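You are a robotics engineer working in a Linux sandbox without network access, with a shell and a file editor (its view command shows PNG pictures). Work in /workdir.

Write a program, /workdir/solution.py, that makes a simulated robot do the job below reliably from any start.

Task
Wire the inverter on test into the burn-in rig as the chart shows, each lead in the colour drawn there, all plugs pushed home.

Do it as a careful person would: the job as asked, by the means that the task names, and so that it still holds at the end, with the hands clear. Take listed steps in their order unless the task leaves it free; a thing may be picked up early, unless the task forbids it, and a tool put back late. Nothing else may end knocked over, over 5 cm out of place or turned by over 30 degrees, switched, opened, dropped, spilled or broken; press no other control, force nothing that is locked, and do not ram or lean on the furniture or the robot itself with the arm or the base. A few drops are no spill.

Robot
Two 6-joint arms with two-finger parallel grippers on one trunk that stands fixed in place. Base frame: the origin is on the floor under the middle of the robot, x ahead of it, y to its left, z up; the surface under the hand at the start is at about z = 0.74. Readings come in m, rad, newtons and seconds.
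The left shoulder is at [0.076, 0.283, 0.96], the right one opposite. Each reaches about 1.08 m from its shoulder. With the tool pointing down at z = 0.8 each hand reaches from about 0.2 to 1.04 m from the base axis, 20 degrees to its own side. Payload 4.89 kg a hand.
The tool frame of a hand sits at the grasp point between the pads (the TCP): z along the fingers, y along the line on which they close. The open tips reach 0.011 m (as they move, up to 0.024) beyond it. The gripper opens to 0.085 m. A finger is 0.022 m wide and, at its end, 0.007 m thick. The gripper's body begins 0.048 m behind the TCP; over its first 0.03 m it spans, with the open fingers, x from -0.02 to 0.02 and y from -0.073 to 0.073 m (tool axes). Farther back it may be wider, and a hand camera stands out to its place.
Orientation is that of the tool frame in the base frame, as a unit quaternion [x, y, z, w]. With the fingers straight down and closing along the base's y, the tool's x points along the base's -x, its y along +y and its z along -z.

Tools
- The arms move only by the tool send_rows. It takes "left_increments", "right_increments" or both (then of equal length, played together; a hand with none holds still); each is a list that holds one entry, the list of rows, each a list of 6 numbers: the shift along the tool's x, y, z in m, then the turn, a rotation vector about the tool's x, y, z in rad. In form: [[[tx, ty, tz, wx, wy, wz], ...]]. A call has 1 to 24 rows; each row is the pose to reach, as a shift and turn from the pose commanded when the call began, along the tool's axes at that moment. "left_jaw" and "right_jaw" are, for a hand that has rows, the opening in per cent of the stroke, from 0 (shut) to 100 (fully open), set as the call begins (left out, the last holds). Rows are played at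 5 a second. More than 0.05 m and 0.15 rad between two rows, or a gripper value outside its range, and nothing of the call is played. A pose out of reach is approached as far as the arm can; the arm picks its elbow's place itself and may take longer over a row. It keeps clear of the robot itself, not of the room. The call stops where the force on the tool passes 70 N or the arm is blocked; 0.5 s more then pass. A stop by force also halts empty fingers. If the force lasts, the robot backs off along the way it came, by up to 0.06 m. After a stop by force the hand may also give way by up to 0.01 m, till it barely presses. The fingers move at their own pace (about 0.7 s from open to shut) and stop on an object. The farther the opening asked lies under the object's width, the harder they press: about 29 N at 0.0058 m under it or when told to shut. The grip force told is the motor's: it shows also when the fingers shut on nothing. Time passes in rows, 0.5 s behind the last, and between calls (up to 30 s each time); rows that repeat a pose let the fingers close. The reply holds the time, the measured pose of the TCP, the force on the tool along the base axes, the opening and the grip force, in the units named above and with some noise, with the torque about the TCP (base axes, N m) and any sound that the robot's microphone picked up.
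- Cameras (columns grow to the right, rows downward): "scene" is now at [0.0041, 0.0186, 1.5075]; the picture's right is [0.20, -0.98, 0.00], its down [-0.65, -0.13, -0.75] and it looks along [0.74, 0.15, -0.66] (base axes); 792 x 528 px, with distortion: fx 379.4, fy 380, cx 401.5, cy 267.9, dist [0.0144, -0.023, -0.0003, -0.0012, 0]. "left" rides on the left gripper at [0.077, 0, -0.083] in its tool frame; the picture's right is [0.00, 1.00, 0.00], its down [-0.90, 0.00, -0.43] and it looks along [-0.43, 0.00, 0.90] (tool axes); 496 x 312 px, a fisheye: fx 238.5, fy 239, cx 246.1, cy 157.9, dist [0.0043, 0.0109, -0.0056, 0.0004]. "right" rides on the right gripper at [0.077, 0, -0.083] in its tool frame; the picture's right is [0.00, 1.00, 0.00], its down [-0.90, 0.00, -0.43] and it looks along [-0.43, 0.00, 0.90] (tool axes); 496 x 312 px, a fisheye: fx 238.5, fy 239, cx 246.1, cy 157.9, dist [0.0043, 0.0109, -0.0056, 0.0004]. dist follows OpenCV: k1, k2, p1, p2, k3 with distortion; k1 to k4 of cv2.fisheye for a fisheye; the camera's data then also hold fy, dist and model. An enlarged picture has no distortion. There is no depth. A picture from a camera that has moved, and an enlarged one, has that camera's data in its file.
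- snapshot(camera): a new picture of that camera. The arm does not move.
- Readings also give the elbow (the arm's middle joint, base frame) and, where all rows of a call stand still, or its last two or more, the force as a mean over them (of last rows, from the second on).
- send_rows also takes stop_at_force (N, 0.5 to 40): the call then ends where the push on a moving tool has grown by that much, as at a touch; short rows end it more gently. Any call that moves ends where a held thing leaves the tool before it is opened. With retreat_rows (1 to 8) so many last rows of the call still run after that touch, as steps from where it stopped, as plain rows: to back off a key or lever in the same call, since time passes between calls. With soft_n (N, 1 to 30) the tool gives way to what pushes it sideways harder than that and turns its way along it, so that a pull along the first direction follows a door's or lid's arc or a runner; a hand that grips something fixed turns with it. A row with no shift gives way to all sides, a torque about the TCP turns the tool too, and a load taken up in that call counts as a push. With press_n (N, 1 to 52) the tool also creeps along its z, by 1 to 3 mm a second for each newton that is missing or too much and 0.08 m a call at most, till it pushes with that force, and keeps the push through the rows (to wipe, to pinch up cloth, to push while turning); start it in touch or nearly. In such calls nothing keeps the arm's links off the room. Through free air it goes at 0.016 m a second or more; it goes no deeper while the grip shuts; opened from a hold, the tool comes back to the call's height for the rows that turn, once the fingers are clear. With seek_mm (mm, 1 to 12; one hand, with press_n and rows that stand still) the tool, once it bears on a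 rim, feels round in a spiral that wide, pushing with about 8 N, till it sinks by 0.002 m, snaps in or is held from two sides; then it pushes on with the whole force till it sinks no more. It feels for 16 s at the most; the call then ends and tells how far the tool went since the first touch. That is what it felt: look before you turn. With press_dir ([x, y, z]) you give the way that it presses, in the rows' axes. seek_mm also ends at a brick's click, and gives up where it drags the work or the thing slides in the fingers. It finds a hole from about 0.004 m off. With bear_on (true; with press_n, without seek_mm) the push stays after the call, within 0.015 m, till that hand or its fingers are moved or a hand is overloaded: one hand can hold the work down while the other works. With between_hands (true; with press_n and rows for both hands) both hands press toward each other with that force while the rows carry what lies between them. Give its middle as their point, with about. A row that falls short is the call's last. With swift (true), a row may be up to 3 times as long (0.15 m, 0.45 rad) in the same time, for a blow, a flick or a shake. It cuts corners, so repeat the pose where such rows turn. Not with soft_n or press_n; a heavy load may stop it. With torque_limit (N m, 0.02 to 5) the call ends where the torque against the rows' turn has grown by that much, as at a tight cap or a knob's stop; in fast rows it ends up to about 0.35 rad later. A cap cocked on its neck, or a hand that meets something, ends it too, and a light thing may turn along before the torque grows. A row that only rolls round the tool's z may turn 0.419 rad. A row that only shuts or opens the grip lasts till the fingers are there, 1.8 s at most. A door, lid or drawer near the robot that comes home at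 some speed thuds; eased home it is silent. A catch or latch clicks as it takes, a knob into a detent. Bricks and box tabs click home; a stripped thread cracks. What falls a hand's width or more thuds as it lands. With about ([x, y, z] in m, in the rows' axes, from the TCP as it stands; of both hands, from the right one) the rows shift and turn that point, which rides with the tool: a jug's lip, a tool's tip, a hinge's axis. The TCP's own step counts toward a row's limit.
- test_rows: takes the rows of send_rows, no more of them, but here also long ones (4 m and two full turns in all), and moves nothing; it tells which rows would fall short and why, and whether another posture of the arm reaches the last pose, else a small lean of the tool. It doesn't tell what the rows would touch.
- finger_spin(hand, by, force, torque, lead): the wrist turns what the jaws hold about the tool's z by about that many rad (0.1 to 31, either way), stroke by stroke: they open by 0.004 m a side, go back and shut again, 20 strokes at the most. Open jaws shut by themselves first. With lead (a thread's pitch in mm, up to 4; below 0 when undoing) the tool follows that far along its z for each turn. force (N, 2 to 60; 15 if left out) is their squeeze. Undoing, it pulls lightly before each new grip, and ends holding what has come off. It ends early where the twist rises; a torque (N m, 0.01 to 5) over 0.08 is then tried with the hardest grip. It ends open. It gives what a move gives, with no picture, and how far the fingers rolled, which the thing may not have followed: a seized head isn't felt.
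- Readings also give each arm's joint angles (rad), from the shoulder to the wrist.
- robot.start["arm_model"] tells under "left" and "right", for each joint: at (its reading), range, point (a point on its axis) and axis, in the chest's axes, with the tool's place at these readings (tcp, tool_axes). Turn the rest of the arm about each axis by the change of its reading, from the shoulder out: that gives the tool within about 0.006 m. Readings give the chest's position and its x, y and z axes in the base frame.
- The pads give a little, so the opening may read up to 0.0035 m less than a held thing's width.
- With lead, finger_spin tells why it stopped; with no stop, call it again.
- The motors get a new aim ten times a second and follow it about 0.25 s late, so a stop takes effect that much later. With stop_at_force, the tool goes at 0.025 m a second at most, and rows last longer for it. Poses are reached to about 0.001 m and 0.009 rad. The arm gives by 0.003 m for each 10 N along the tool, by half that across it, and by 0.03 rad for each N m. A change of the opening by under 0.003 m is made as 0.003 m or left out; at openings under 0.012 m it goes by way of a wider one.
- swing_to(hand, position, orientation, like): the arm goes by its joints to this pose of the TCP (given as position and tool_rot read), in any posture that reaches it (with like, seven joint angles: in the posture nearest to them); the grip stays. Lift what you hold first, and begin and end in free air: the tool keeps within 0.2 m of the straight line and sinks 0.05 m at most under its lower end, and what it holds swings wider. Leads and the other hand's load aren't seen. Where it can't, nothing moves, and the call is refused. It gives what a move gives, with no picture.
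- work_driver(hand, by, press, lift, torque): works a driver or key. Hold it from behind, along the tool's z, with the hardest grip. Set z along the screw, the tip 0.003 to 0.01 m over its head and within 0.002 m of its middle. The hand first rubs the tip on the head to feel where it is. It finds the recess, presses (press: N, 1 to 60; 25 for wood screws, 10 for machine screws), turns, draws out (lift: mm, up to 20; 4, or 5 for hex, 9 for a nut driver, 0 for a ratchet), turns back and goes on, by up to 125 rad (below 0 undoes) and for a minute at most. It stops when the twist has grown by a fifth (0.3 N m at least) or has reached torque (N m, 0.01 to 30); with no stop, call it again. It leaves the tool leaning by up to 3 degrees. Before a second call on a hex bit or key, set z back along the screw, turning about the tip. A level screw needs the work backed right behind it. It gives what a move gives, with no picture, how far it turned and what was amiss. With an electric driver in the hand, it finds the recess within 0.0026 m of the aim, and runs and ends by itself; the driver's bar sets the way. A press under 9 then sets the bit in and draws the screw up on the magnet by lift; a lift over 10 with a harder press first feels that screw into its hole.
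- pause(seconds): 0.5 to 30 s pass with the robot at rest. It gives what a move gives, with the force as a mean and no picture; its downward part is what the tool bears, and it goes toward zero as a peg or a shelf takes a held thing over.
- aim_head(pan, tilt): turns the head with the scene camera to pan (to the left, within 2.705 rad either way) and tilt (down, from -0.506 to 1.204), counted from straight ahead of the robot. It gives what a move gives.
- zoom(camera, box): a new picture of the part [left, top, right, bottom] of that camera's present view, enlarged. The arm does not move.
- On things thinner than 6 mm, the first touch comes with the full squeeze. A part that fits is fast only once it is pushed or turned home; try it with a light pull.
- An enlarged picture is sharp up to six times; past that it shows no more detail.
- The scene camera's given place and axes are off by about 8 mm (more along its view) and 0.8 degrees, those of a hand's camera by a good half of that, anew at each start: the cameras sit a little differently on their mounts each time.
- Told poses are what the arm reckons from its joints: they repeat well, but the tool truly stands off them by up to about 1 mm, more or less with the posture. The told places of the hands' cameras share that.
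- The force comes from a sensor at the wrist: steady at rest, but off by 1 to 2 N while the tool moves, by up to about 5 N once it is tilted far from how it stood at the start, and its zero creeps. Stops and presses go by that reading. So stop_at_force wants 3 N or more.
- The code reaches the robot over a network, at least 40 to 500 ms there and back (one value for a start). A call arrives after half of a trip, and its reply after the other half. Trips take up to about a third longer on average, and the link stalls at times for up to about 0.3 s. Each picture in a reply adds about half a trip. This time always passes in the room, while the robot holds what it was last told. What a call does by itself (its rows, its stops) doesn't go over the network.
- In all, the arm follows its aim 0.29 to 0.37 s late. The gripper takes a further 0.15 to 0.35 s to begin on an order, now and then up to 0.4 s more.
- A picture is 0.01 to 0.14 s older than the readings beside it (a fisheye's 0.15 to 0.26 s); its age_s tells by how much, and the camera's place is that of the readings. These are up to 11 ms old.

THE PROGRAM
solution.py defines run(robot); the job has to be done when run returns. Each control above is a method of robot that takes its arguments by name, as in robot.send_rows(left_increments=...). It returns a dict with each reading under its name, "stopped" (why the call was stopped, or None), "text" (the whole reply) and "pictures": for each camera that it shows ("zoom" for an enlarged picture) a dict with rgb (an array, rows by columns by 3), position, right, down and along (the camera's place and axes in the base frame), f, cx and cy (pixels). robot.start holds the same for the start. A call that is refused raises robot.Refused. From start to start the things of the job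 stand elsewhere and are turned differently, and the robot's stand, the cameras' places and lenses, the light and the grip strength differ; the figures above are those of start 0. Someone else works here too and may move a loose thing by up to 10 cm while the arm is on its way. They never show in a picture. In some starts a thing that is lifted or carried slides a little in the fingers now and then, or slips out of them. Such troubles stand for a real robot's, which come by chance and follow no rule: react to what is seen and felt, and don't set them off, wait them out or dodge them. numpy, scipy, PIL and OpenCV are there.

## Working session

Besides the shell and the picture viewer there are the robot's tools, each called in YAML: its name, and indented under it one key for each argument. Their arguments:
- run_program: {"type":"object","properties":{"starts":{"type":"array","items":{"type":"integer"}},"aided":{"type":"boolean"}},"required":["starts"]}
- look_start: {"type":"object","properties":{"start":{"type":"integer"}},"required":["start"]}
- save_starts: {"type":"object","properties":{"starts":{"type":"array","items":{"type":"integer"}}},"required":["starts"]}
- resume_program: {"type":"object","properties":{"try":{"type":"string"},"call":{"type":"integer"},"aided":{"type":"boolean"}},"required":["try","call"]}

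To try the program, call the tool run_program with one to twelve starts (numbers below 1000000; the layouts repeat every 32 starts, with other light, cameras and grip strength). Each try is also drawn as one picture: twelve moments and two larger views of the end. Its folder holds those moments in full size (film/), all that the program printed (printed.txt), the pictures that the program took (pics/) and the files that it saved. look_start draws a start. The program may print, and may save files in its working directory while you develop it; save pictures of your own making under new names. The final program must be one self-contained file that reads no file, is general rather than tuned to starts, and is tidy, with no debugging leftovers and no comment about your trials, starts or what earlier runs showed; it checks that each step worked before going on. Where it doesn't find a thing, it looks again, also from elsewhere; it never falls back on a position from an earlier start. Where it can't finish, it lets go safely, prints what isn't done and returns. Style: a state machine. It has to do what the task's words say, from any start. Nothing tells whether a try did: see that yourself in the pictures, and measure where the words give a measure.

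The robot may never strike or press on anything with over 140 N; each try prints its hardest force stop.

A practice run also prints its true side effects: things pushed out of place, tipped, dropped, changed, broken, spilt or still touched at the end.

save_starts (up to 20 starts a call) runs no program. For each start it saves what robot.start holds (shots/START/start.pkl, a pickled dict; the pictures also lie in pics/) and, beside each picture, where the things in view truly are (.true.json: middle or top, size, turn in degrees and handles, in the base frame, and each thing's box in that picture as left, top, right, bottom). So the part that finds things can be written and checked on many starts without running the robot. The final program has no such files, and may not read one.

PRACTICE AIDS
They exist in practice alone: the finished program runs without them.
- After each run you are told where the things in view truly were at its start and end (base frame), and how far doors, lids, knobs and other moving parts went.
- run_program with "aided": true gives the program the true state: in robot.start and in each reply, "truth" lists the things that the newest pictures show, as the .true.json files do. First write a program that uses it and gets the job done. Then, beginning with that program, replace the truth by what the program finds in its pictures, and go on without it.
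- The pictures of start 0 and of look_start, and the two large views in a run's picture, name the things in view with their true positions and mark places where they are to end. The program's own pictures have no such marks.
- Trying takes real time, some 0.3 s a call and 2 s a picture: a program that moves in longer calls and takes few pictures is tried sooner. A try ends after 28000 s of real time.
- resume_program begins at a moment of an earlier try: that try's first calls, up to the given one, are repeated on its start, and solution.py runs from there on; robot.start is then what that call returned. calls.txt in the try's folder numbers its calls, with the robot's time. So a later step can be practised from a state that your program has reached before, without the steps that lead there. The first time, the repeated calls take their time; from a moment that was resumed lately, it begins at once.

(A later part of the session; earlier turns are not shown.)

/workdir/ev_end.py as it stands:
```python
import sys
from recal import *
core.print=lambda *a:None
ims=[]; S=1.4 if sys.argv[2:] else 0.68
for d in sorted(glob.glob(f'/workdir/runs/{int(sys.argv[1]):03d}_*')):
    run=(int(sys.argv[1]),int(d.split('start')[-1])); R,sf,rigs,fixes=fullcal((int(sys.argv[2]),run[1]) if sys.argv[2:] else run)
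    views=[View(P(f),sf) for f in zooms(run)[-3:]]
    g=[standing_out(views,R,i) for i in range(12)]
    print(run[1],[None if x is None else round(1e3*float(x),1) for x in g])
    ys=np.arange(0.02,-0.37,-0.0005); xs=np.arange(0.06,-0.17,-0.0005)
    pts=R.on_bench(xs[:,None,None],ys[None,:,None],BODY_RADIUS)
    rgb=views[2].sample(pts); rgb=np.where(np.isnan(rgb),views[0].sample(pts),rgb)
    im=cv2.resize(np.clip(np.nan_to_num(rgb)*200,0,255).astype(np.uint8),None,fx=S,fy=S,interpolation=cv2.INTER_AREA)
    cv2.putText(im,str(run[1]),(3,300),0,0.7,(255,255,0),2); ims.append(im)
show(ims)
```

run_program:
  starts: [323,367,320,322,327,328,330,331,332,333,334,337]

```text
start 323: the program ran to its end; ended at 1522 s after 567 calls; force stops 0; side effects: none; picture: runs/050_start323/film.png
truly, at the start (base frame, m): red test lead middle [0.601, 0.242, 0.743]; red banana plug middle [0.693, 0.31, 0.746], turned -71.0 degrees; red banana plug middle [0.715, 0.25, 0.746], turned -72.0 degrees; black test lead middle [0.546, 0.149, 0.743]; black banana plug middle [0.661, 0.141, 0.746], turned -104.0 degrees; black banana plug middle [0.641, 0.1, 0.746], turned -103.0 degrees; red test lead middle [0.616, -0.004, 0.743]; red banana plug middle [0.714, 0.056, 0.746], turned -75.0 degrees; red banana plug middle [0.731, -0.006, 0.746], turned -75.0 degrees; brown test lead middle [0.558, -0.184, 0.744]; brown banana plug middle [0.669, -0.207, 0.746], turned -117.0 degrees; brown banana plug middle [0.642, -0.263, 0.746], turned -120.0 degrees; blue test lead middle [0.576, -0.107, 0.744]; blue banana plug middle [0.681, -0.059, 0.746], turned -80.0 degrees; blue banana plug middle [0.689, -0.123, 0.746], turned -84.0 degrees; green test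 lead middle [0.544, -0.398, 0.743]
truly, at the end (base frame, m): red test lead middle [0.666, 0.204, 0.761]; red banana plug middle [0.771, 0.274, 0.782], turned -90.0 degrees; red banana plug middle [0.771, 0.133, 0.782], turned -90.0 degrees; black test lead middle [0.674, 0.117, 0.765]; black banana plug middle [0.771, 0.224, 0.782], turned -90.0 degrees; black banana plug middle [0.771, 0.011, 0.782], turned -90.0 degrees; red test lead middle [0.664, 0.026, 0.761]; red banana plug middle [0.771, 0.085, 0.782], turned -90.0 degrees; red banana plug middle [0.771, -0.035, 0.782], turned -90.0 degrees; brown test lead middle [0.669, -0.184, 0.76]; brown banana plug middle [0.771, -0.101, 0.782], turned -90.0 degrees; brown banana plug middle [0.771, -0.271, 0.782], turned -90.0 degrees; blue test lead middle [0.671, -0.231, 0.765]; blue banana plug middle [0.771, -0.147, 0.782], turned -90.0 degrees; blue banana plug middle [0.771, -0.321, 0.782], turned -90.0 degrees; green test lead middle [0.669, -0.283, 0.762]
supply -: no room to grip the plug, drawing it clear
load N: no room to grip the plug, drawing it clear
load N: the fingers came down on something
load N: no room to grip the plug, drawing it clear
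load N: no room to grip the plug, drawing it clear
load N: no room to grip the plug, drawing it clear
inverter L: the plug is not quite home
load N: no room to grip the plug, drawing it clear
load N: a cable hangs on the hand
inverter L: the plug is not quite home
load N: no room to grip the plug, drawing it clear
All six leads are in.

start 367: the program ran to its end; ended at 1397 s after 513 calls; force stops 0; side effects: none; picture: runs/050_start367/film.png
truly, at the start (base frame, m): red test lead middle [0.618, 0.308, 0.743]; red banana plug middle [0.727, 0.344, 0.746], turned -88.0 degrees; red banana plug middle [0.729, 0.28, 0.746], turned -88.0 degrees; black test lead middle [0.583, 0.137, 0.742]; black banana plug middle [0.698, 0.146, 0.746], turned -102.0 degrees; black banana plug middle [0.684, 0.084, 0.746], turned -102.0 degrees; red test lead middle [0.677, 0.114, 0.745]; red banana plug middle [0.786, 0.133, 0.746], turned -93.0 degrees; red banana plug middle [0.783, 0.069, 0.746], turned -93.0 degrees; brown test lead middle [0.636, -0.191, 0.744]; brown banana plug middle [0.747, -0.142, 0.746], turned -80.0 degrees; brown banana plug middle [0.741, -0.2, 0.746], turned -76.0 degrees; blue test lead middle [0.667, 0.001, 0.743]; blue banana plug middle [0.782, 0.0, 0.746], turned -106.0 degrees; blue banana plug middle [0.764, -0.061, 0.746], turned -106.0 degrees; green test lead middle [0.648, -0.276, 0.744]
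truly, at the end (base frame, m): red test lead middle [0.716, 0.254, 0.761]; red banana plug middle [0.821, 0.324, 0.782], turned -90.0 degrees; red banana plug middle [0.821, 0.183, 0.782], turned -90.0 degrees; black test lead middle [0.725, 0.167, 0.76]; black banana plug middle [0.821, 0.274, 0.782], turned -90.0 degrees; black banana plug middle [0.821, 0.061, 0.782], turned -90.0 degrees; red test lead middle [0.714, 0.08, 0.765]; red banana plug middle [0.821, 0.135, 0.782], turned -90.0 degrees; red banana plug middle [0.821, 0.015, 0.782], turned -90.0 degrees; brown test lead middle [0.721, -0.146, 0.76]; brown banana plug middle [0.821, -0.051, 0.782], turned -90.0 degrees; brown banana plug middle [0.821, -0.221, 0.782], turned -90.0 degrees; blue test lead middle [0.747, -0.195, 0.775]; blue banana plug middle [0.821, -0.097, 0.782], turned -90.0 degrees; blue banana plug middle [0.821, -0.271, 0.782], turned -90.0 degrees; green test lead middle [0.721, -0.236, 0.759]
inverter L: no room to grip the plug, drawing it clear
load L: no room to grip the plug, drawing it clear
load N: no room to grip the plug, drawing it clear
load EARTH: the plug is not quite home
supply -: no room to grip the plug, drawing it clear
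supply +: the plug is not quite home
All six leads are in.

start 320: the program ran to its end; ended at 1207 s after 445 calls; force stops 0; side effects: none; picture: runs/050_start320/film.png
truly, at the start (base frame, m): red test lead middle [0.571, 0.361, 0.743]; red banana plug middle [0.684, 0.341, 0.746], turned -116.0 degrees; red banana plug middle [0.656, 0.284, 0.746], turned -116.0 degrees; black test lead middle [0.533, 0.096, 0.744]; black banana plug middle [0.637, 0.132, 0.746], turned -88.0 degrees; black banana plug middle [0.648, 0.056, 0.746], turned -97.0 degrees; red test lead middle [0.616, 0.039, 0.743]; red banana plug middle [0.724, 0.075, 0.746], turned -89.0 degrees; red banana plug middle [0.727, 0.011, 0.746], turned -89.0 degrees; brown test lead middle [0.587, -0.172, 0.743]; brown banana plug middle [0.702, -0.171, 0.746], turned -106.0 degrees; brown banana plug middle [0.685, -0.232, 0.746], turned -106.0 degrees; blue test lead middle [0.573, -0.053, 0.743]; blue banana plug middle [0.685, -0.021, 0.746], turned -86.0 degrees; blue banana plug middle [0.682, -0.085, 0.746], turned -91.0 degrees; green test lead middle [0.566, -0.353, 0.743]
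truly, at the end (base frame, m): red test lead middle [0.666, 0.254, 0.761]; red banana plug middle [0.771, 0.324, 0.782], turned -90.0 degrees; red banana plug middle [0.771, 0.183, 0.782], turned -90.0 degrees; black test lead middle [0.674, 0.167, 0.763]; black banana plug middle [0.771, 0.274, 0.782], turned -90.0 degrees; black banana plug middle [0.771, 0.061, 0.782], turned -90.0 degrees; red test lead middle [0.664, 0.074, 0.761]; red banana plug middle [0.771, 0.135, 0.782], turned -90.0 degrees; red banana plug middle [0.771, 0.015, 0.782], turned -90.0 degrees; brown test lead middle [0.671, -0.148, 0.76]; brown banana plug middle [0.771, -0.051, 0.782], turned -90.0 degrees; brown banana plug middle [0.771, -0.221, 0.782], turned -90.0 degrees; blue test lead middle [0.67, -0.173, 0.763]; blue banana plug middle [0.771, -0.097, 0.782], turned -90.0 degrees; blue banana plug middle [0.771, -0.271, 0.782], turned -90.0 degrees; green test lead middle [0.67, -0.242, 0.761]
supply -: no room to grip the plug, drawing it clear
inverter N: the plug is not quite home
All six leads are in.

start 322: the program ran to its end; ended at 1140 s after 459 calls; force stops 0; side effects: none; picture: runs/050_start322/film.png
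truly, at the start (base frame, m): red test lead middle [0.565, 0.265, 0.743]; red banana plug middle [0.667, 0.317, 0.746], turned -79.0 degrees; red banana plug middle [0.679, 0.254, 0.746], turned -79.0 degrees; black test lead middle [0.619, 0.126, 0.743]; black banana plug middle [0.721, 0.177, 0.746], turned -80.0 degrees; black banana plug middle [0.733, 0.114, 0.746], turned -80.0 degrees; red test lead middle [0.611, -0.011, 0.743]; red banana plug middle [0.718, 0.031, 0.746], turned -85.0 degrees; red banana plug middle [0.724, -0.033, 0.746], turned -85.0 degrees; brown test lead middle [0.616, -0.192, 0.743]; brown banana plug middle [0.733, -0.201, 0.746], turned -118.0 degrees; brown banana plug middle [0.703, -0.257, 0.746], turned -118.0 degrees; blue test lead middle [0.569, -0.105, 0.743]; blue banana plug middle [0.682, -0.085, 0.746], turned -96.0 degrees; blue banana plug middle [0.676, -0.149, 0.746], turned -96.0 degrees; green test lead middle [0.613, -0.371, 0.743]
truly, at the end (base frame, m): red test lead middle [0.666, 0.202, 0.761]; red banana plug middle [0.771, 0.274, 0.782], turned -91.0 degrees; red banana plug middle [0.771, 0.133, 0.782], turned -90.0 degrees; black test lead middle [0.674, 0.118, 0.764]; black banana plug middle [0.771, 0.224, 0.782], turned -90.0 degrees; black banana plug middle [0.771, 0.011, 0.782], turned -90.0 degrees; red test lead middle [0.664, 0.023, 0.761]; red banana plug middle [0.771, 0.085, 0.782], turned -90.0 degrees; red banana plug middle [0.771, -0.035, 0.782], turned -90.0 degrees; brown test lead middle [0.67, -0.196, 0.761]; brown banana plug middle [0.771, -0.101, 0.782], turned -90.0 degrees; brown banana plug middle [0.771, -0.271, 0.782], turned -90.0 degrees; blue test lead middle [0.67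, -0.241, 0.766]; blue banana plug middle [0.771, -0.147, 0.782], turned -90.0 degrees; blue banana plug middle [0.771, -0.321, 0.782], turned -90.0 degrees; green test lead middle [0.669, -0.282, 0.763]
inverter DC+: the plug is not quite home
load N: no room to grip the plug, drawing it clear
load N: no room to grip the plug, drawing it clear
All six leads are in.

start 327: the program ran to its end; ended at 1175 s after 427 calls; force stops 0; side effects: none; picture: runs/050_start327/film.png
truly, at the start (base frame, m): red test lead middle [0.588, 0.343, 0.744]; red banana plug middle [0.702, 0.367, 0.746], turned -93.0 degrees; red banana plug middle [0.694, 0.305, 0.746], turned -98.0 degrees; black test lead middle [0.617, 0.276, 0.743]; black banana plug middle [0.73, 0.258, 0.746], turned -116.0 degrees; black banana plug middle [0.703, 0.2, 0.746], turned -115.0 degrees; red test lead middle [0.599, 0.053, 0.743]; red banana plug middle [0.71, 0.081, 0.746], turned -92.0 degrees; red banana plug middle [0.708, 0.017, 0.746], turned -92.0 degrees; brown test lead middle [0.562, -0.184, 0.743]; brown banana plug middle [0.675, -0.167, 0.746], turned -97.0 degrees; brown banana plug middle [0.666, -0.23, 0.746], turned -97.0 degrees; blue test lead middle [0.573, -0.07, 0.743]; blue banana plug middle [0.68, -0.027, 0.746], turned -84.0 degrees; blue banana plug middle [0.686, -0.091, 0.746], turned -84.0 degrees; green test lead middle [0.613, -0.325, 0.743]
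truly, at the end (base frame, m): red test lead middle [0.666, 0.254, 0.761]; red banana plug middle [0.771, 0.324, 0.782], turned -90.0 degrees; red banana plug middle [0.771, 0.183, 0.782], turned -90.0 degrees; black test lead middle [0.674, 0.167, 0.763]; black banana plug middle [0.771, 0.274, 0.782], turned -90.0 degrees; black banana plug middle [0.77, 0.061, 0.782], turned -90.0 degrees; red test lead middle [0.664, 0.074, 0.761]; red banana plug middle [0.771, 0.135, 0.782], turned -90.0 degrees; red banana plug middle [0.771, 0.015, 0.782], turned -90.0 degrees; brown test lead middle [0.671, -0.148, 0.76]; brown banana plug middle [0.771, -0.051, 0.782], turned -89.0 degrees; brown banana plug middle [0.771, -0.221, 0.782], turned -90.0 degrees; blue test lead middle [0.67, -0.173, 0.762]; blue banana plug middle [0.771, -0.097, 0.782], turned -90.0 degrees; blue banana plug middle [0.771, -0.271, 0.782], turned -90.0 degrees; green test lead middle [0.671, -0.243, 0.759]
load L: the plug slipped out of the fingers
All six leads are in.

start 328: the program ran to its end; ended at 1078 s after 434 calls; force stops 0; side effects: none; picture: runs/050_start328/film.png
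truly, at the start (base frame, m): red test lead middle [0.528, 0.242, 0.742]; red banana plug middle [0.637, 0.28, 0.746], turned -87.0 degrees; red banana plug middle [0.64, 0.217, 0.746], turned -87.0 degrees; black test lead middle [0.593, 0.079, 0.744]; black banana plug middle [0.672, 0.159, 0.746], turned -65.0 degrees; black banana plug middle [0.71, 0.101, 0.746], turned -63.0 degrees; red test lead middle [0.589, 0.06, 0.745]; red banana plug middle [0.705, 0.042, 0.746], turned -117.0 degrees; red banana plug middle [0.67, -0.02, 0.746], turned -118.0 degrees; brown test lead middle [0.558, -0.254, 0.743]; brown banana plug middle [0.665, -0.211, 0.746], turned -84.0 degrees; brown banana plug middle [0.671, -0.274, 0.746], turned -84.0 degrees; blue test lead middle [0.59, -0.148, 0.743]; blue banana plug middle [0.679, -0.076, 0.746], turned -67.0 degrees; blue banana plug middle [0.704, -0.135, 0.746], turned -67.0 degrees; green test lead middle [0.562, -0.376, 0.743]
truly, at the end (base frame, m): red test lead middle [0.665, 0.203, 0.763]; red banana plug middle [0.771, 0.274, 0.782], turned -90.0 degrees; red banana plug middle [0.771, 0.133, 0.782], turned -90.0 degrees; black test lead middle [0.675, 0.119, 0.762]; black banana plug middle [0.771, 0.224, 0.782], turned -90.0 degrees; black banana plug middle [0.771, 0.011, 0.782], turned -90.0 degrees; red test lead middle [0.665, 0.024, 0.761]; red banana plug middle [0.771, 0.085, 0.782], turned -90.0 degrees; red banana plug middle [0.771, -0.035, 0.782], turned -90.0 degrees; brown test lead middle [0.671, -0.198, 0.76]; brown banana plug middle [0.771, -0.101, 0.782], turned -90.0 degrees; brown banana plug middle [0.771, -0.271, 0.782], turned -90.0 degrees; blue test lead middle [0.67, -0.223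, 0.762]; blue banana plug middle [0.771, -0.147, 0.782], turned -90.0 degrees; blue banana plug middle [0.771, -0.321, 0.782], turned -91.0 degrees; green test lead middle [0.67, -0.292, 0.761]
supply +: the plug slipped out of the fingers
All six leads are in.

start 330: the program ran to its end; ended at 1072 s after 423 calls; force stops 0; side effects: none; picture: runs/050_start330/film.png
truly, at the start (base frame, m): red test lead middle [0.488, 0.299, 0.74]; red banana plug middle [0.597, 0.333, 0.746], turned -89.0 degrees; red banana plug middle [0.599, 0.27, 0.746], turned -89.0 degrees; black test lead middle [0.546, 0.127, 0.743]; black banana plug middle [0.63, 0.205, 0.746], turned -63.0 degrees; black banana plug middle [0.658, 0.148, 0.746], turned -63.0 degrees; red test lead middle [0.622, 0.033, 0.744]; red banana plug middle [0.739, 0.086, 0.746], turned -76.0 degrees; red banana plug middle [0.72, 0.025, 0.746], turned -74.0 degrees; brown test lead middle [0.579, -0.126, 0.745]; brown banana plug middle [0.689, -0.158, 0.746], turned -118.0 degrees; brown banana plug middle [0.655, -0.21, 0.746], turned -124.0 degrees; blue test lead middle [0.618, -0.059, 0.744]; blue banana plug middle [0.709, -0.028, 0.746], turned -94.0 degrees; blue banana plug middle [0.745, -0.085, 0.746], turned -91.0 degrees; green test lead middle [0.627, -0.39, 0.743]
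truly, at the end (base frame, m): red test lead middle [0.666, 0.252, 0.761]; red banana plug middle [0.771, 0.324, 0.782], turned -90.0 degrees; red banana plug middle [0.771, 0.183, 0.782], turned -90.0 degrees; black test lead middle [0.674, 0.167, 0.764]; black banana plug middle [0.771, 0.274, 0.782], turned -90.0 degrees; black banana plug middle [0.771, 0.061, 0.782], turned -90.0 degrees; red test lead middle [0.665, 0.072, 0.761]; red banana plug middle [0.771, 0.135, 0.782], turned -90.0 degrees; red banana plug middle [0.771, 0.015, 0.782], turned -90.0 degrees; brown test lead middle [0.669, -0.143, 0.762]; brown banana plug middle [0.771, -0.051, 0.782], turned -89.0 degrees; brown banana plug middle [0.771, -0.221, 0.782], turned -90.0 degrees; blue test lead middle [0.674, -0.164, 0.763]; blue banana plug middle [0.771, -0.097, 0.782], turned -90.0 degrees; blue banana plug middle [0.771, -0.271, 0.782], turned -90.0 degrees; green test lead middle [0.668, -0.231, 0.764]
load EARTH: no room to grip the plug, drawing it clear
All six leads are in.

start 331: the program ran to its end; ended at 1220 s after 478 calls; force stops 0; side effects: none; picture: runs/050_start331/film.png
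truly, at the start (base frame, m): red test lead middle [0.676, 0.295, 0.743]; red banana plug middle [0.788, 0.318, 0.746], turned -95.0 degrees; red banana plug middle [0.783, 0.254, 0.746], turned -95.0 degrees; black test lead middle [0.641, 0.188, 0.743]; black banana plug middle [0.752, 0.159, 0.746], turned -121.0 degrees; black banana plug middle [0.719, 0.104, 0.746], turned -121.0 degrees; red test lead middle [0.687, 0.044, 0.743]; red banana plug middle [0.8, 0.066, 0.746], turned -95.0 degrees; red banana plug middle [0.795, 0.003, 0.746], turned -95.0 degrees; brown test lead middle [0.701, -0.267, 0.744]; brown banana plug middle [0.805, -0.235, 0.746], turned -93.0 degrees; brown banana plug middle [0.815, -0.293, 0.746], turned -88.0 degrees; blue test lead middle [0.729, -0.176, 0.744]; blue banana plug middle [0.84, -0.12, 0.746], turned -77.0 degrees; blue banana plug middle [0.833, -0.183, 0.746], turned -73.0 degrees; green test lead middle [0.691, -0.418, 0.743]
truly, at the end (base frame, m): red test lead middle [0.766, 0.202, 0.761]; red banana plug middle [0.871, 0.274, 0.782], turned -90.0 degrees; red banana plug middle [0.871, 0.133, 0.782], turned -90.0 degrees; black test lead middle [0.774, 0.118, 0.765]; black banana plug middle [0.871, 0.224, 0.782], turned -90.0 degrees; black banana plug middle [0.871, 0.011, 0.782], turned -90.0 degrees; red test lead middle [0.765, 0.027, 0.761]; red banana plug middle [0.871, 0.085, 0.782], turned -90.0 degrees; red banana plug middle [0.871, -0.035, 0.782], turned -90.0 degrees; brown test lead middle [0.769, -0.187, 0.761]; brown banana plug middle [0.871, -0.101, 0.782], turned -90.0 degrees; brown banana plug middle [0.871, -0.271, 0.782], turned -90.0 degrees; blue test lead middle [0.768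, -0.234, 0.762]; blue banana plug middle [0.871, -0.147, 0.782], turned -90.0 degrees; blue banana plug middle [0.871, -0.321, 0.782], turned -90.0 degrees; green test lead middle [0.769, -0.282, 0.763]
inverter N: the plug slipped out of the fingers
load N: the plug slipped out of the fingers
load N: the plug slipped out of the fingers
ammeter OUT: the plug is not quite home
All six leads are in.

start 332: the program ran to its end; ended at 1336 s after 503 calls; force stops 0; side effects: none; picture: runs/050_start332/film.png
truly, at the start (base frame, m): red test lead middle [0.608, 0.269, 0.745]; red banana plug middle [0.685, 0.354, 0.746], turned -58.0 degrees; red banana plug middle [0.718, 0.301, 0.746], turned -63.0 degrees; black test lead middle [0.637, 0.216, 0.743]; black banana plug middle [0.75, 0.229, 0.746], turned -98.0 degrees; black banana plug middle [0.741, 0.166, 0.746], turned -99.0 degrees; red test lead middle [0.631, 0.055, 0.743]; red banana plug middle [0.741, 0.088, 0.746], turned -89.0 degrees; red banana plug middle [0.742, 0.024, 0.746], turned -89.0 degrees; brown test lead middle [0.615, -0.204, 0.743]; brown banana plug middle [0.716, -0.15, 0.746], turned -78.0 degrees; brown banana plug middle [0.729, -0.213, 0.746], turned -78.0 degrees; blue test lead middle [0.674, -0.105, 0.743]; blue banana plug middle [0.772, -0.046, 0.746], turned -75.0 degrees; blue banana plug middle [0.789, -0.107, 0.746], turned -75.0 degrees; green test lead middle [0.622, -0.337, 0.743]
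truly, at the end (base frame, m): red test lead middle [0.715, 0.254, 0.761]; red banana plug middle [0.821, 0.324, 0.782], turned -90.0 degrees; red banana plug middle [0.821, 0.183, 0.782], turned -90.0 degrees; black test lead middle [0.724, 0.168, 0.764]; black banana plug middle [0.821, 0.274, 0.782], turned -90.0 degrees; black banana plug middle [0.821, 0.061, 0.782], turned -90.0 degrees; red test lead middle [0.714, 0.076, 0.761]; red banana plug middle [0.821, 0.135, 0.782], turned -90.0 degrees; red banana plug middle [0.821, 0.015, 0.782], turned -90.0 degrees; brown test lead middle [0.718, -0.141, 0.762]; brown banana plug middle [0.821, -0.051, 0.782], turned -90.0 degrees; brown banana plug middle [0.821, -0.221, 0.782], turned -90.0 degrees; blue test lead middle [0.726, -0.161, 0.764]; blue banana plug middle [0.821, -0.097, 0.782], turned -90.0 degrees; blue banana plug middle [0.821, -0.271, 0.782], turned -91.0 degrees; green test lead middle [0.719, -0.231, 0.763]
load N: no room to grip the plug, drawing it clear
load N: no room to grip the plug, drawing it clear
load L: the plug has turned in the fingers
load L: no room to grip the plug, drawing it clear
inverter EARTH: the plug is not quite home
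All six leads are in.

start 333: the program ran to its end; ended at 1199 s after 442 calls; force stops 0; side effects: none; picture: runs/050_start333/film.png
truly, at the start (base frame, m): red test lead middle [0.645, 0.41, 0.743]; red banana plug middle [0.757, 0.384, 0.746], turned -119.0 degrees; red banana plug middle [0.726, 0.328, 0.746], turned -119.0 degrees; black test lead middle [0.585, 0.206, 0.744]; black banana plug middle [0.674, 0.27, 0.746], turned -68.0 degrees; black banana plug middle [0.699, 0.229, 0.746], turned -72.0 degrees; red test lead middle [0.638, 0.144, 0.743]; red banana plug middle [0.752, 0.135, 0.746], turned -113.0 degrees; red banana plug middle [0.73, 0.074, 0.746], turned -110.0 degrees; brown test lead middle [0.574, -0.091, 0.743]; brown banana plug middle [0.666, -0.021, 0.746], turned -67.0 degrees; brown banana plug middle [0.687, -0.08, 0.746], turned -68.0 degrees; blue test lead middle [0.657, -0.04, 0.743]; blue banana plug middle [0.751, 0.026, 0.746], turned -71.0 degrees; blue banana plug middle [0.772, -0.034, 0.746], turned -71.0 degrees; green test lead middle [0.645, -0.293, 0.743]
truly, at the end (base frame, m): red test lead middle [0.716, 0.304, 0.761]; red banana plug middle [0.821, 0.374, 0.782], turned -90.0 degrees; red banana plug middle [0.821, 0.233, 0.782], turned -90.0 degrees; black test lead middle [0.724, 0.217, 0.763]; black banana plug middle [0.821, 0.324, 0.782], turned -91.0 degrees; black banana plug middle [0.821, 0.111, 0.782], turned -90.0 degrees; red test lead middle [0.714, 0.123, 0.761]; red banana plug middle [0.821, 0.185, 0.782], turned -90.0 degrees; red banana plug middle [0.821, 0.065, 0.782], turned -90.0 degrees; brown test lead middle [0.72, -0.076, 0.762]; brown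 banana plug middle [0.821, -0.001, 0.782], turned -90.0 degrees; brown banana plug middle [0.821, -0.171, 0.782], turned -89.0 degrees; blue test lead middle [0.719, -0.134, 0.761]; blue banana plug middle [0.821, -0.047, 0.782], turned -90.0 degrees; blue banana plug middle [0.821, -0.221, 0.782], turned -90.0 degrees; green test lead middle [0.719, -0.183, 0.76]
inverter L: no room to grip the plug, drawing it clear
load L: no room to grip the plug, drawing it clear
All six leads are in.

start 334: the program ran to its end; ended at 1091 s after 435 calls; force stops 0; side effects: none; picture: runs/050_start334/film.png
truly, at the start (base frame, m): red test lead middle [0.633, 0.358, 0.743]; red banana plug middle [0.748, 0.36, 0.746], turned -105.0 degrees; red banana plug middle [0.731, 0.298, 0.746], turned -105.0 degrees; black test lead middle [0.647, 0.227, 0.743]; black banana plug middle [0.761, 0.237, 0.746], turned -101.0 degrees; black banana plug middle [0.749, 0.174, 0.746], turned -101.0 degrees; red test lead middle [0.65, 0.021, 0.744]; red banana plug middle [0.735, 0.098, 0.746], turned -63.0 degrees; red banana plug middle [0.763, 0.04, 0.746], turned -64.0 degrees; brown test lead middle [0.629, -0.16, 0.743]; brown banana plug middle [0.744, -0.151, 0.746], turned -102.0 degrees; brown banana plug middle [0.73, -0.214, 0.746], turned -102.0 degrees; blue test lead middle [0.66, -0.036, 0.744]; blue banana plug middle [0.773, -0.012, 0.746], turned -92.0 degrees; blue banana plug middle [0.768, -0.076, 0.746], turned -94.0 degrees; green test lead middle [0.561, -0.267, 0.742]
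truly, at the end (base frame, m): red test lead middle [0.716, 0.253, 0.761]; red banana plug middle [0.821, 0.324, 0.782], turned -90.0 degrees; red banana plug middle [0.821, 0.183, 0.782], turned -90.0 degrees; black test lead middle [0.725, 0.168, 0.761]; black banana plug middle [0.821, 0.274, 0.782], turned -90.0 degrees; black banana plug middle [0.821, 0.061, 0.782], turned -90.0 degrees; red test lead middle [0.752, 0.017, 0.77]; red banana plug middle [0.821, 0.134, 0.782], turned -89.0 degrees; red banana plug middle [0.821, 0.015, 0.782], turned -90.0 degrees; brown test lead middle [0.723, -0.134, 0.762]; brown banana plug middle [0.821, -0.051, 0.782], turned -90.0 degrees; brown banana plug middle [0.821, -0.221, 0.782], turned -90.0 degrees; blue test lead middle [0.73, -0.155, 0.763]; blue banana plug middle [0.821, -0.097, 0.782], turned -91.0 degrees; blue banana plug middle [0.821, -0.271, 0.782], turned -91.0 degrees; green test lead middle [0.718, -0.232, 0.764]
inverter N: the plug is not quite home
All six leads are in.

start 337: the program ran to its end; ended at 1319 s after 490 calls; force stops 0; side effects: none; picture: runs/050_start337/film.png
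truly, at the start (base frame, m): red test lead middle [0.683, 0.363, 0.744]; red banana plug middle [0.777, 0.43, 0.746], turned -71.0 degrees; red banana plug middle [0.797, 0.369, 0.746], turned -71.0 degrees; black test lead middle [0.683, 0.292, 0.744]; black banana plug middle [0.792, 0.325, 0.746], turned -86.0 degrees; black banana plug middle [0.793, 0.264, 0.746], turned -88.0 degrees; red test lead middle [0.674, 0.19, 0.743]; red banana plug middle [0.786, 0.214, 0.746], turned -94.0 degrees; red banana plug middle [0.782, 0.15, 0.746], turned -94.0 degrees; brown test lead middle [0.633, 0.046, 0.742]; brown banana plug middle [0.747, 0.034, 0.746], turned -112.0 degrees; brown banana plug middle [0.723, -0.025, 0.746], turned -112.0 degrees; blue test lead middle [0.74, 0.019, 0.744]; blue banana plug middle [0.845, 0.038, 0.746], turned -85.0 degrees; blue banana plug middle [0.85, -0.025, 0.746], turned -85.0 degrees; green test lead middle [0.659, -0.151, 0.743]
truly, at the end (base frame, m): red test lead middle [0.766, 0.354, 0.761]; red banana plug middle [0.871, 0.424, 0.782], turned -90.0 degrees; red banana plug middle [0.871, 0.283, 0.782], turned -90.0 degrees; black test lead middle [0.775, 0.27, 0.761]; black banana plug middle [0.871, 0.374, 0.782], turned -90.0 degrees; black banana plug middle [0.871, 0.161, 0.782], turned -90.0 degrees; red test lead middle [0.765, 0.177, 0.76]; red banana plug middle [0.871, 0.235, 0.782], turned -90.0 degrees; red banana plug middle [0.871, 0.115, 0.782], turned -90.0 degrees; brown test lead middle [0.768, -0.035, 0.764]; brown banana plug middle [0.871, 0.049, 0.782], turned -90.0 degrees; brown banana plug middle [0.871, -0.121, 0.782], turned -90.0 degrees; blue test lead middle [0.771, -0.072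, 0.761]; blue banana plug middle [0.871, 0.003, 0.782], turned -90.0 degrees; blue banana plug middle [0.871, -0.171, 0.782], turned -90.0 degrees; green test lead middle [0.769, -0.133, 0.762]
load N: no room to grip the plug, drawing it clear
inverter EARTH: no room to grip the plug, drawing it clear
load EARTH: the plug is not quite home
ammeter IN: the pin did not find its hole
ammeter IN: the plug slipped out of the fingers
All six leads are in.
```

```bash
cd /workdir && python ev_end.py 050 2>&1 | tail -14
```

```text
320 [0.4, 0.7, 0.7, 0.7, 0.4, 0.7, 0.7, 0.4, 0.5, 0.6, 0.3, 0.8]
322 [0.9, 0.3, 0.9, 0.7, 0.5, 0.2, 0.5, 0.4, 0.4, 0.4, 0.2, 0.5]
323 [0.4, 0.6, 0.5, 0.9, 0.5, 0.8, 0.7, 0.8, 0.6, 0.6, 0.2, 0.6]
327 [0.3, 0.3, 0.1, 0.5, 0.1, 0.5, 0.3, 0.4, 0.3, 0.4, 0.0, 0.7]
328 [0.6, 0.5, 0.6, 0.0, 0.4, 0.7, 0.5, 1.0, 0.6, 0.7, 0.5, 0.6]
330 [0.6, 0.3, 0.3, 0.4, 0.2, 0.4, 0.4, 0.6, 0.4, 0.3, 0.3, 0.2]
331 [0.4, -0.0, 0.6, -0.1, 0.8, 0.9, 0.7, 0.9, 0.7, 0.8, 0.4, 0.8]
332 [0.5, 0.3, 1.3, 0.4, 0.1, 0.9, 0.4, 0.4, 0.3, 0.7, 0.8, 0.7]
333 [0.8, 0.7, 0.8, 0.9, 0.5, 0.5, 0.4, 0.6, 0.9, 1.2, 0.7, 0.7]
334 [0.6, 0.2, 0.3, 0.5, 0.3, 0.2, 0.3, 0.5, 0.7, 0.5, 0.7, 0.9]
337 [0.2, 0.4, -0.2, 0.1, 0.1, 0.6, 0.4, 0.1, 0.8, 0.1, 0.4, 0.5]
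367 [0.5, 0.6, 0.4, 0.6, 0.3, 0.4, 0.4, 0.2, 0.8, 0.7, 0.5, 0.5]
```

View /workdir/v/a.png

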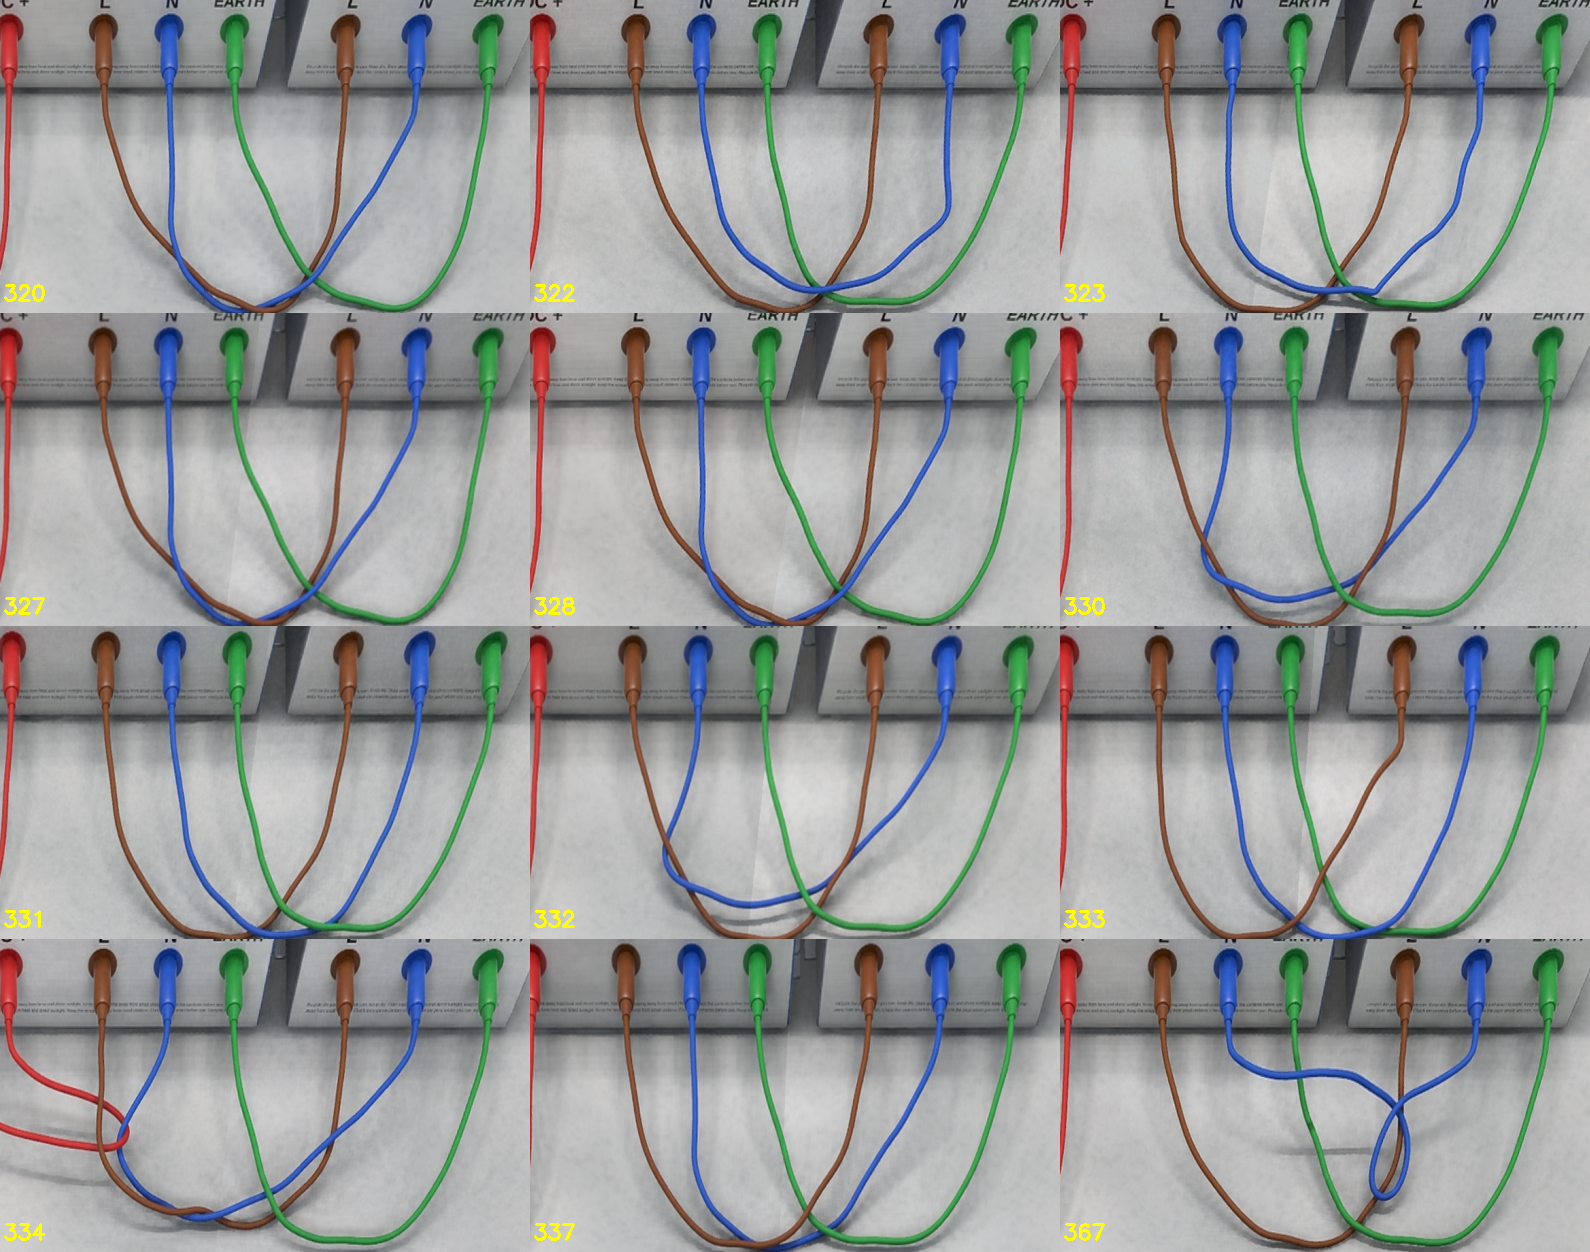

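View /workdir/runs/050_start334/film.png

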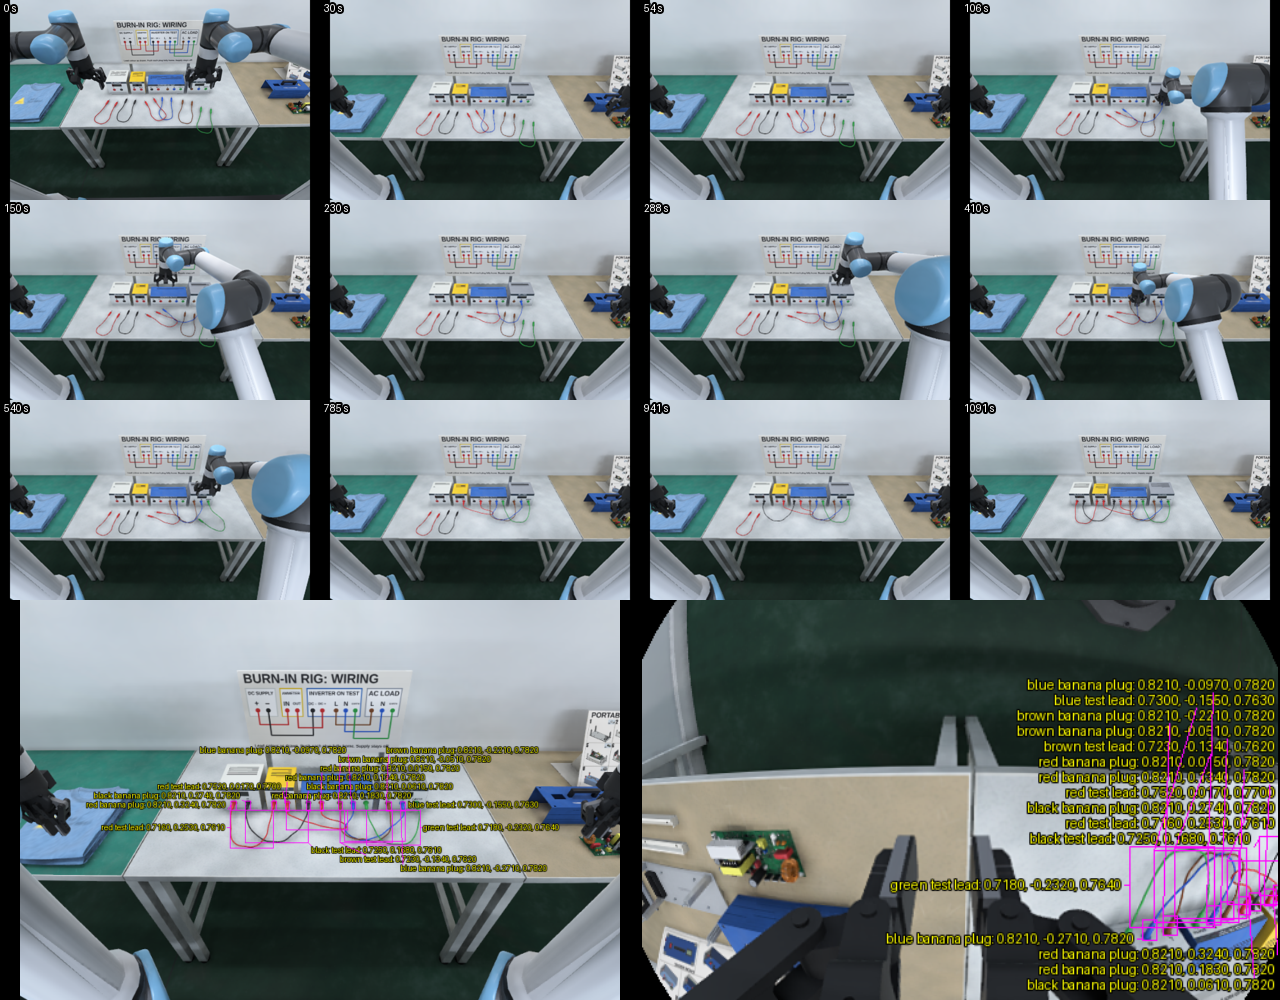

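```bash
cd /workdir && md5sum solution.py final_j.py runs/050_start334/solution.py && python -m py_compile solution.py && grep -n "^import\|^from" solution.py && grep -n -i "#.*\(trial\|start [0-9]\|run [0-9]\|todo\|debug\)" solution.py; grep -c "slipped" runs/050_*/printed.txt | grep -v ":0"; grep -c "not quite home" runs/050_*/printed.txt | grep -v ":0"
```

```text
fb854484a40c7f54e9e9f06a7c9c1a2f  solution.py
fb854484a40c7f54e9e9f06a7c9c1a2f  final_j.py
fb854484a40c7f54e9e9f06a7c9c1a2f  runs/050_start334/solution.py
6:import itertools
7:from dataclasses import dataclass
9:import cv2
10:import numpy as np
11:from scipy import ndimage
12:from scipy.optimize import least_squares
13:from scipy.spatial import cKDTree
14:from scipy.spatial.transform import Rotation
runs/050_start327/printed.txt:1
runs/050_start328/printed.txt:1
runs/050_start331/printed.txt:3
runs/050_start337/printed.txt:1
runs/050_start320/printed.txt:1
runs/050_start322/printed.txt:1
runs/050_start323/printed.txt:2
runs/050_start331/printed.txt:1
runs/050_start332/printed.txt:1
runs/050_start334/printed.txt:1
runs/050_start337/printed.txt:1
runs/050_start367/printed.txt:2
```

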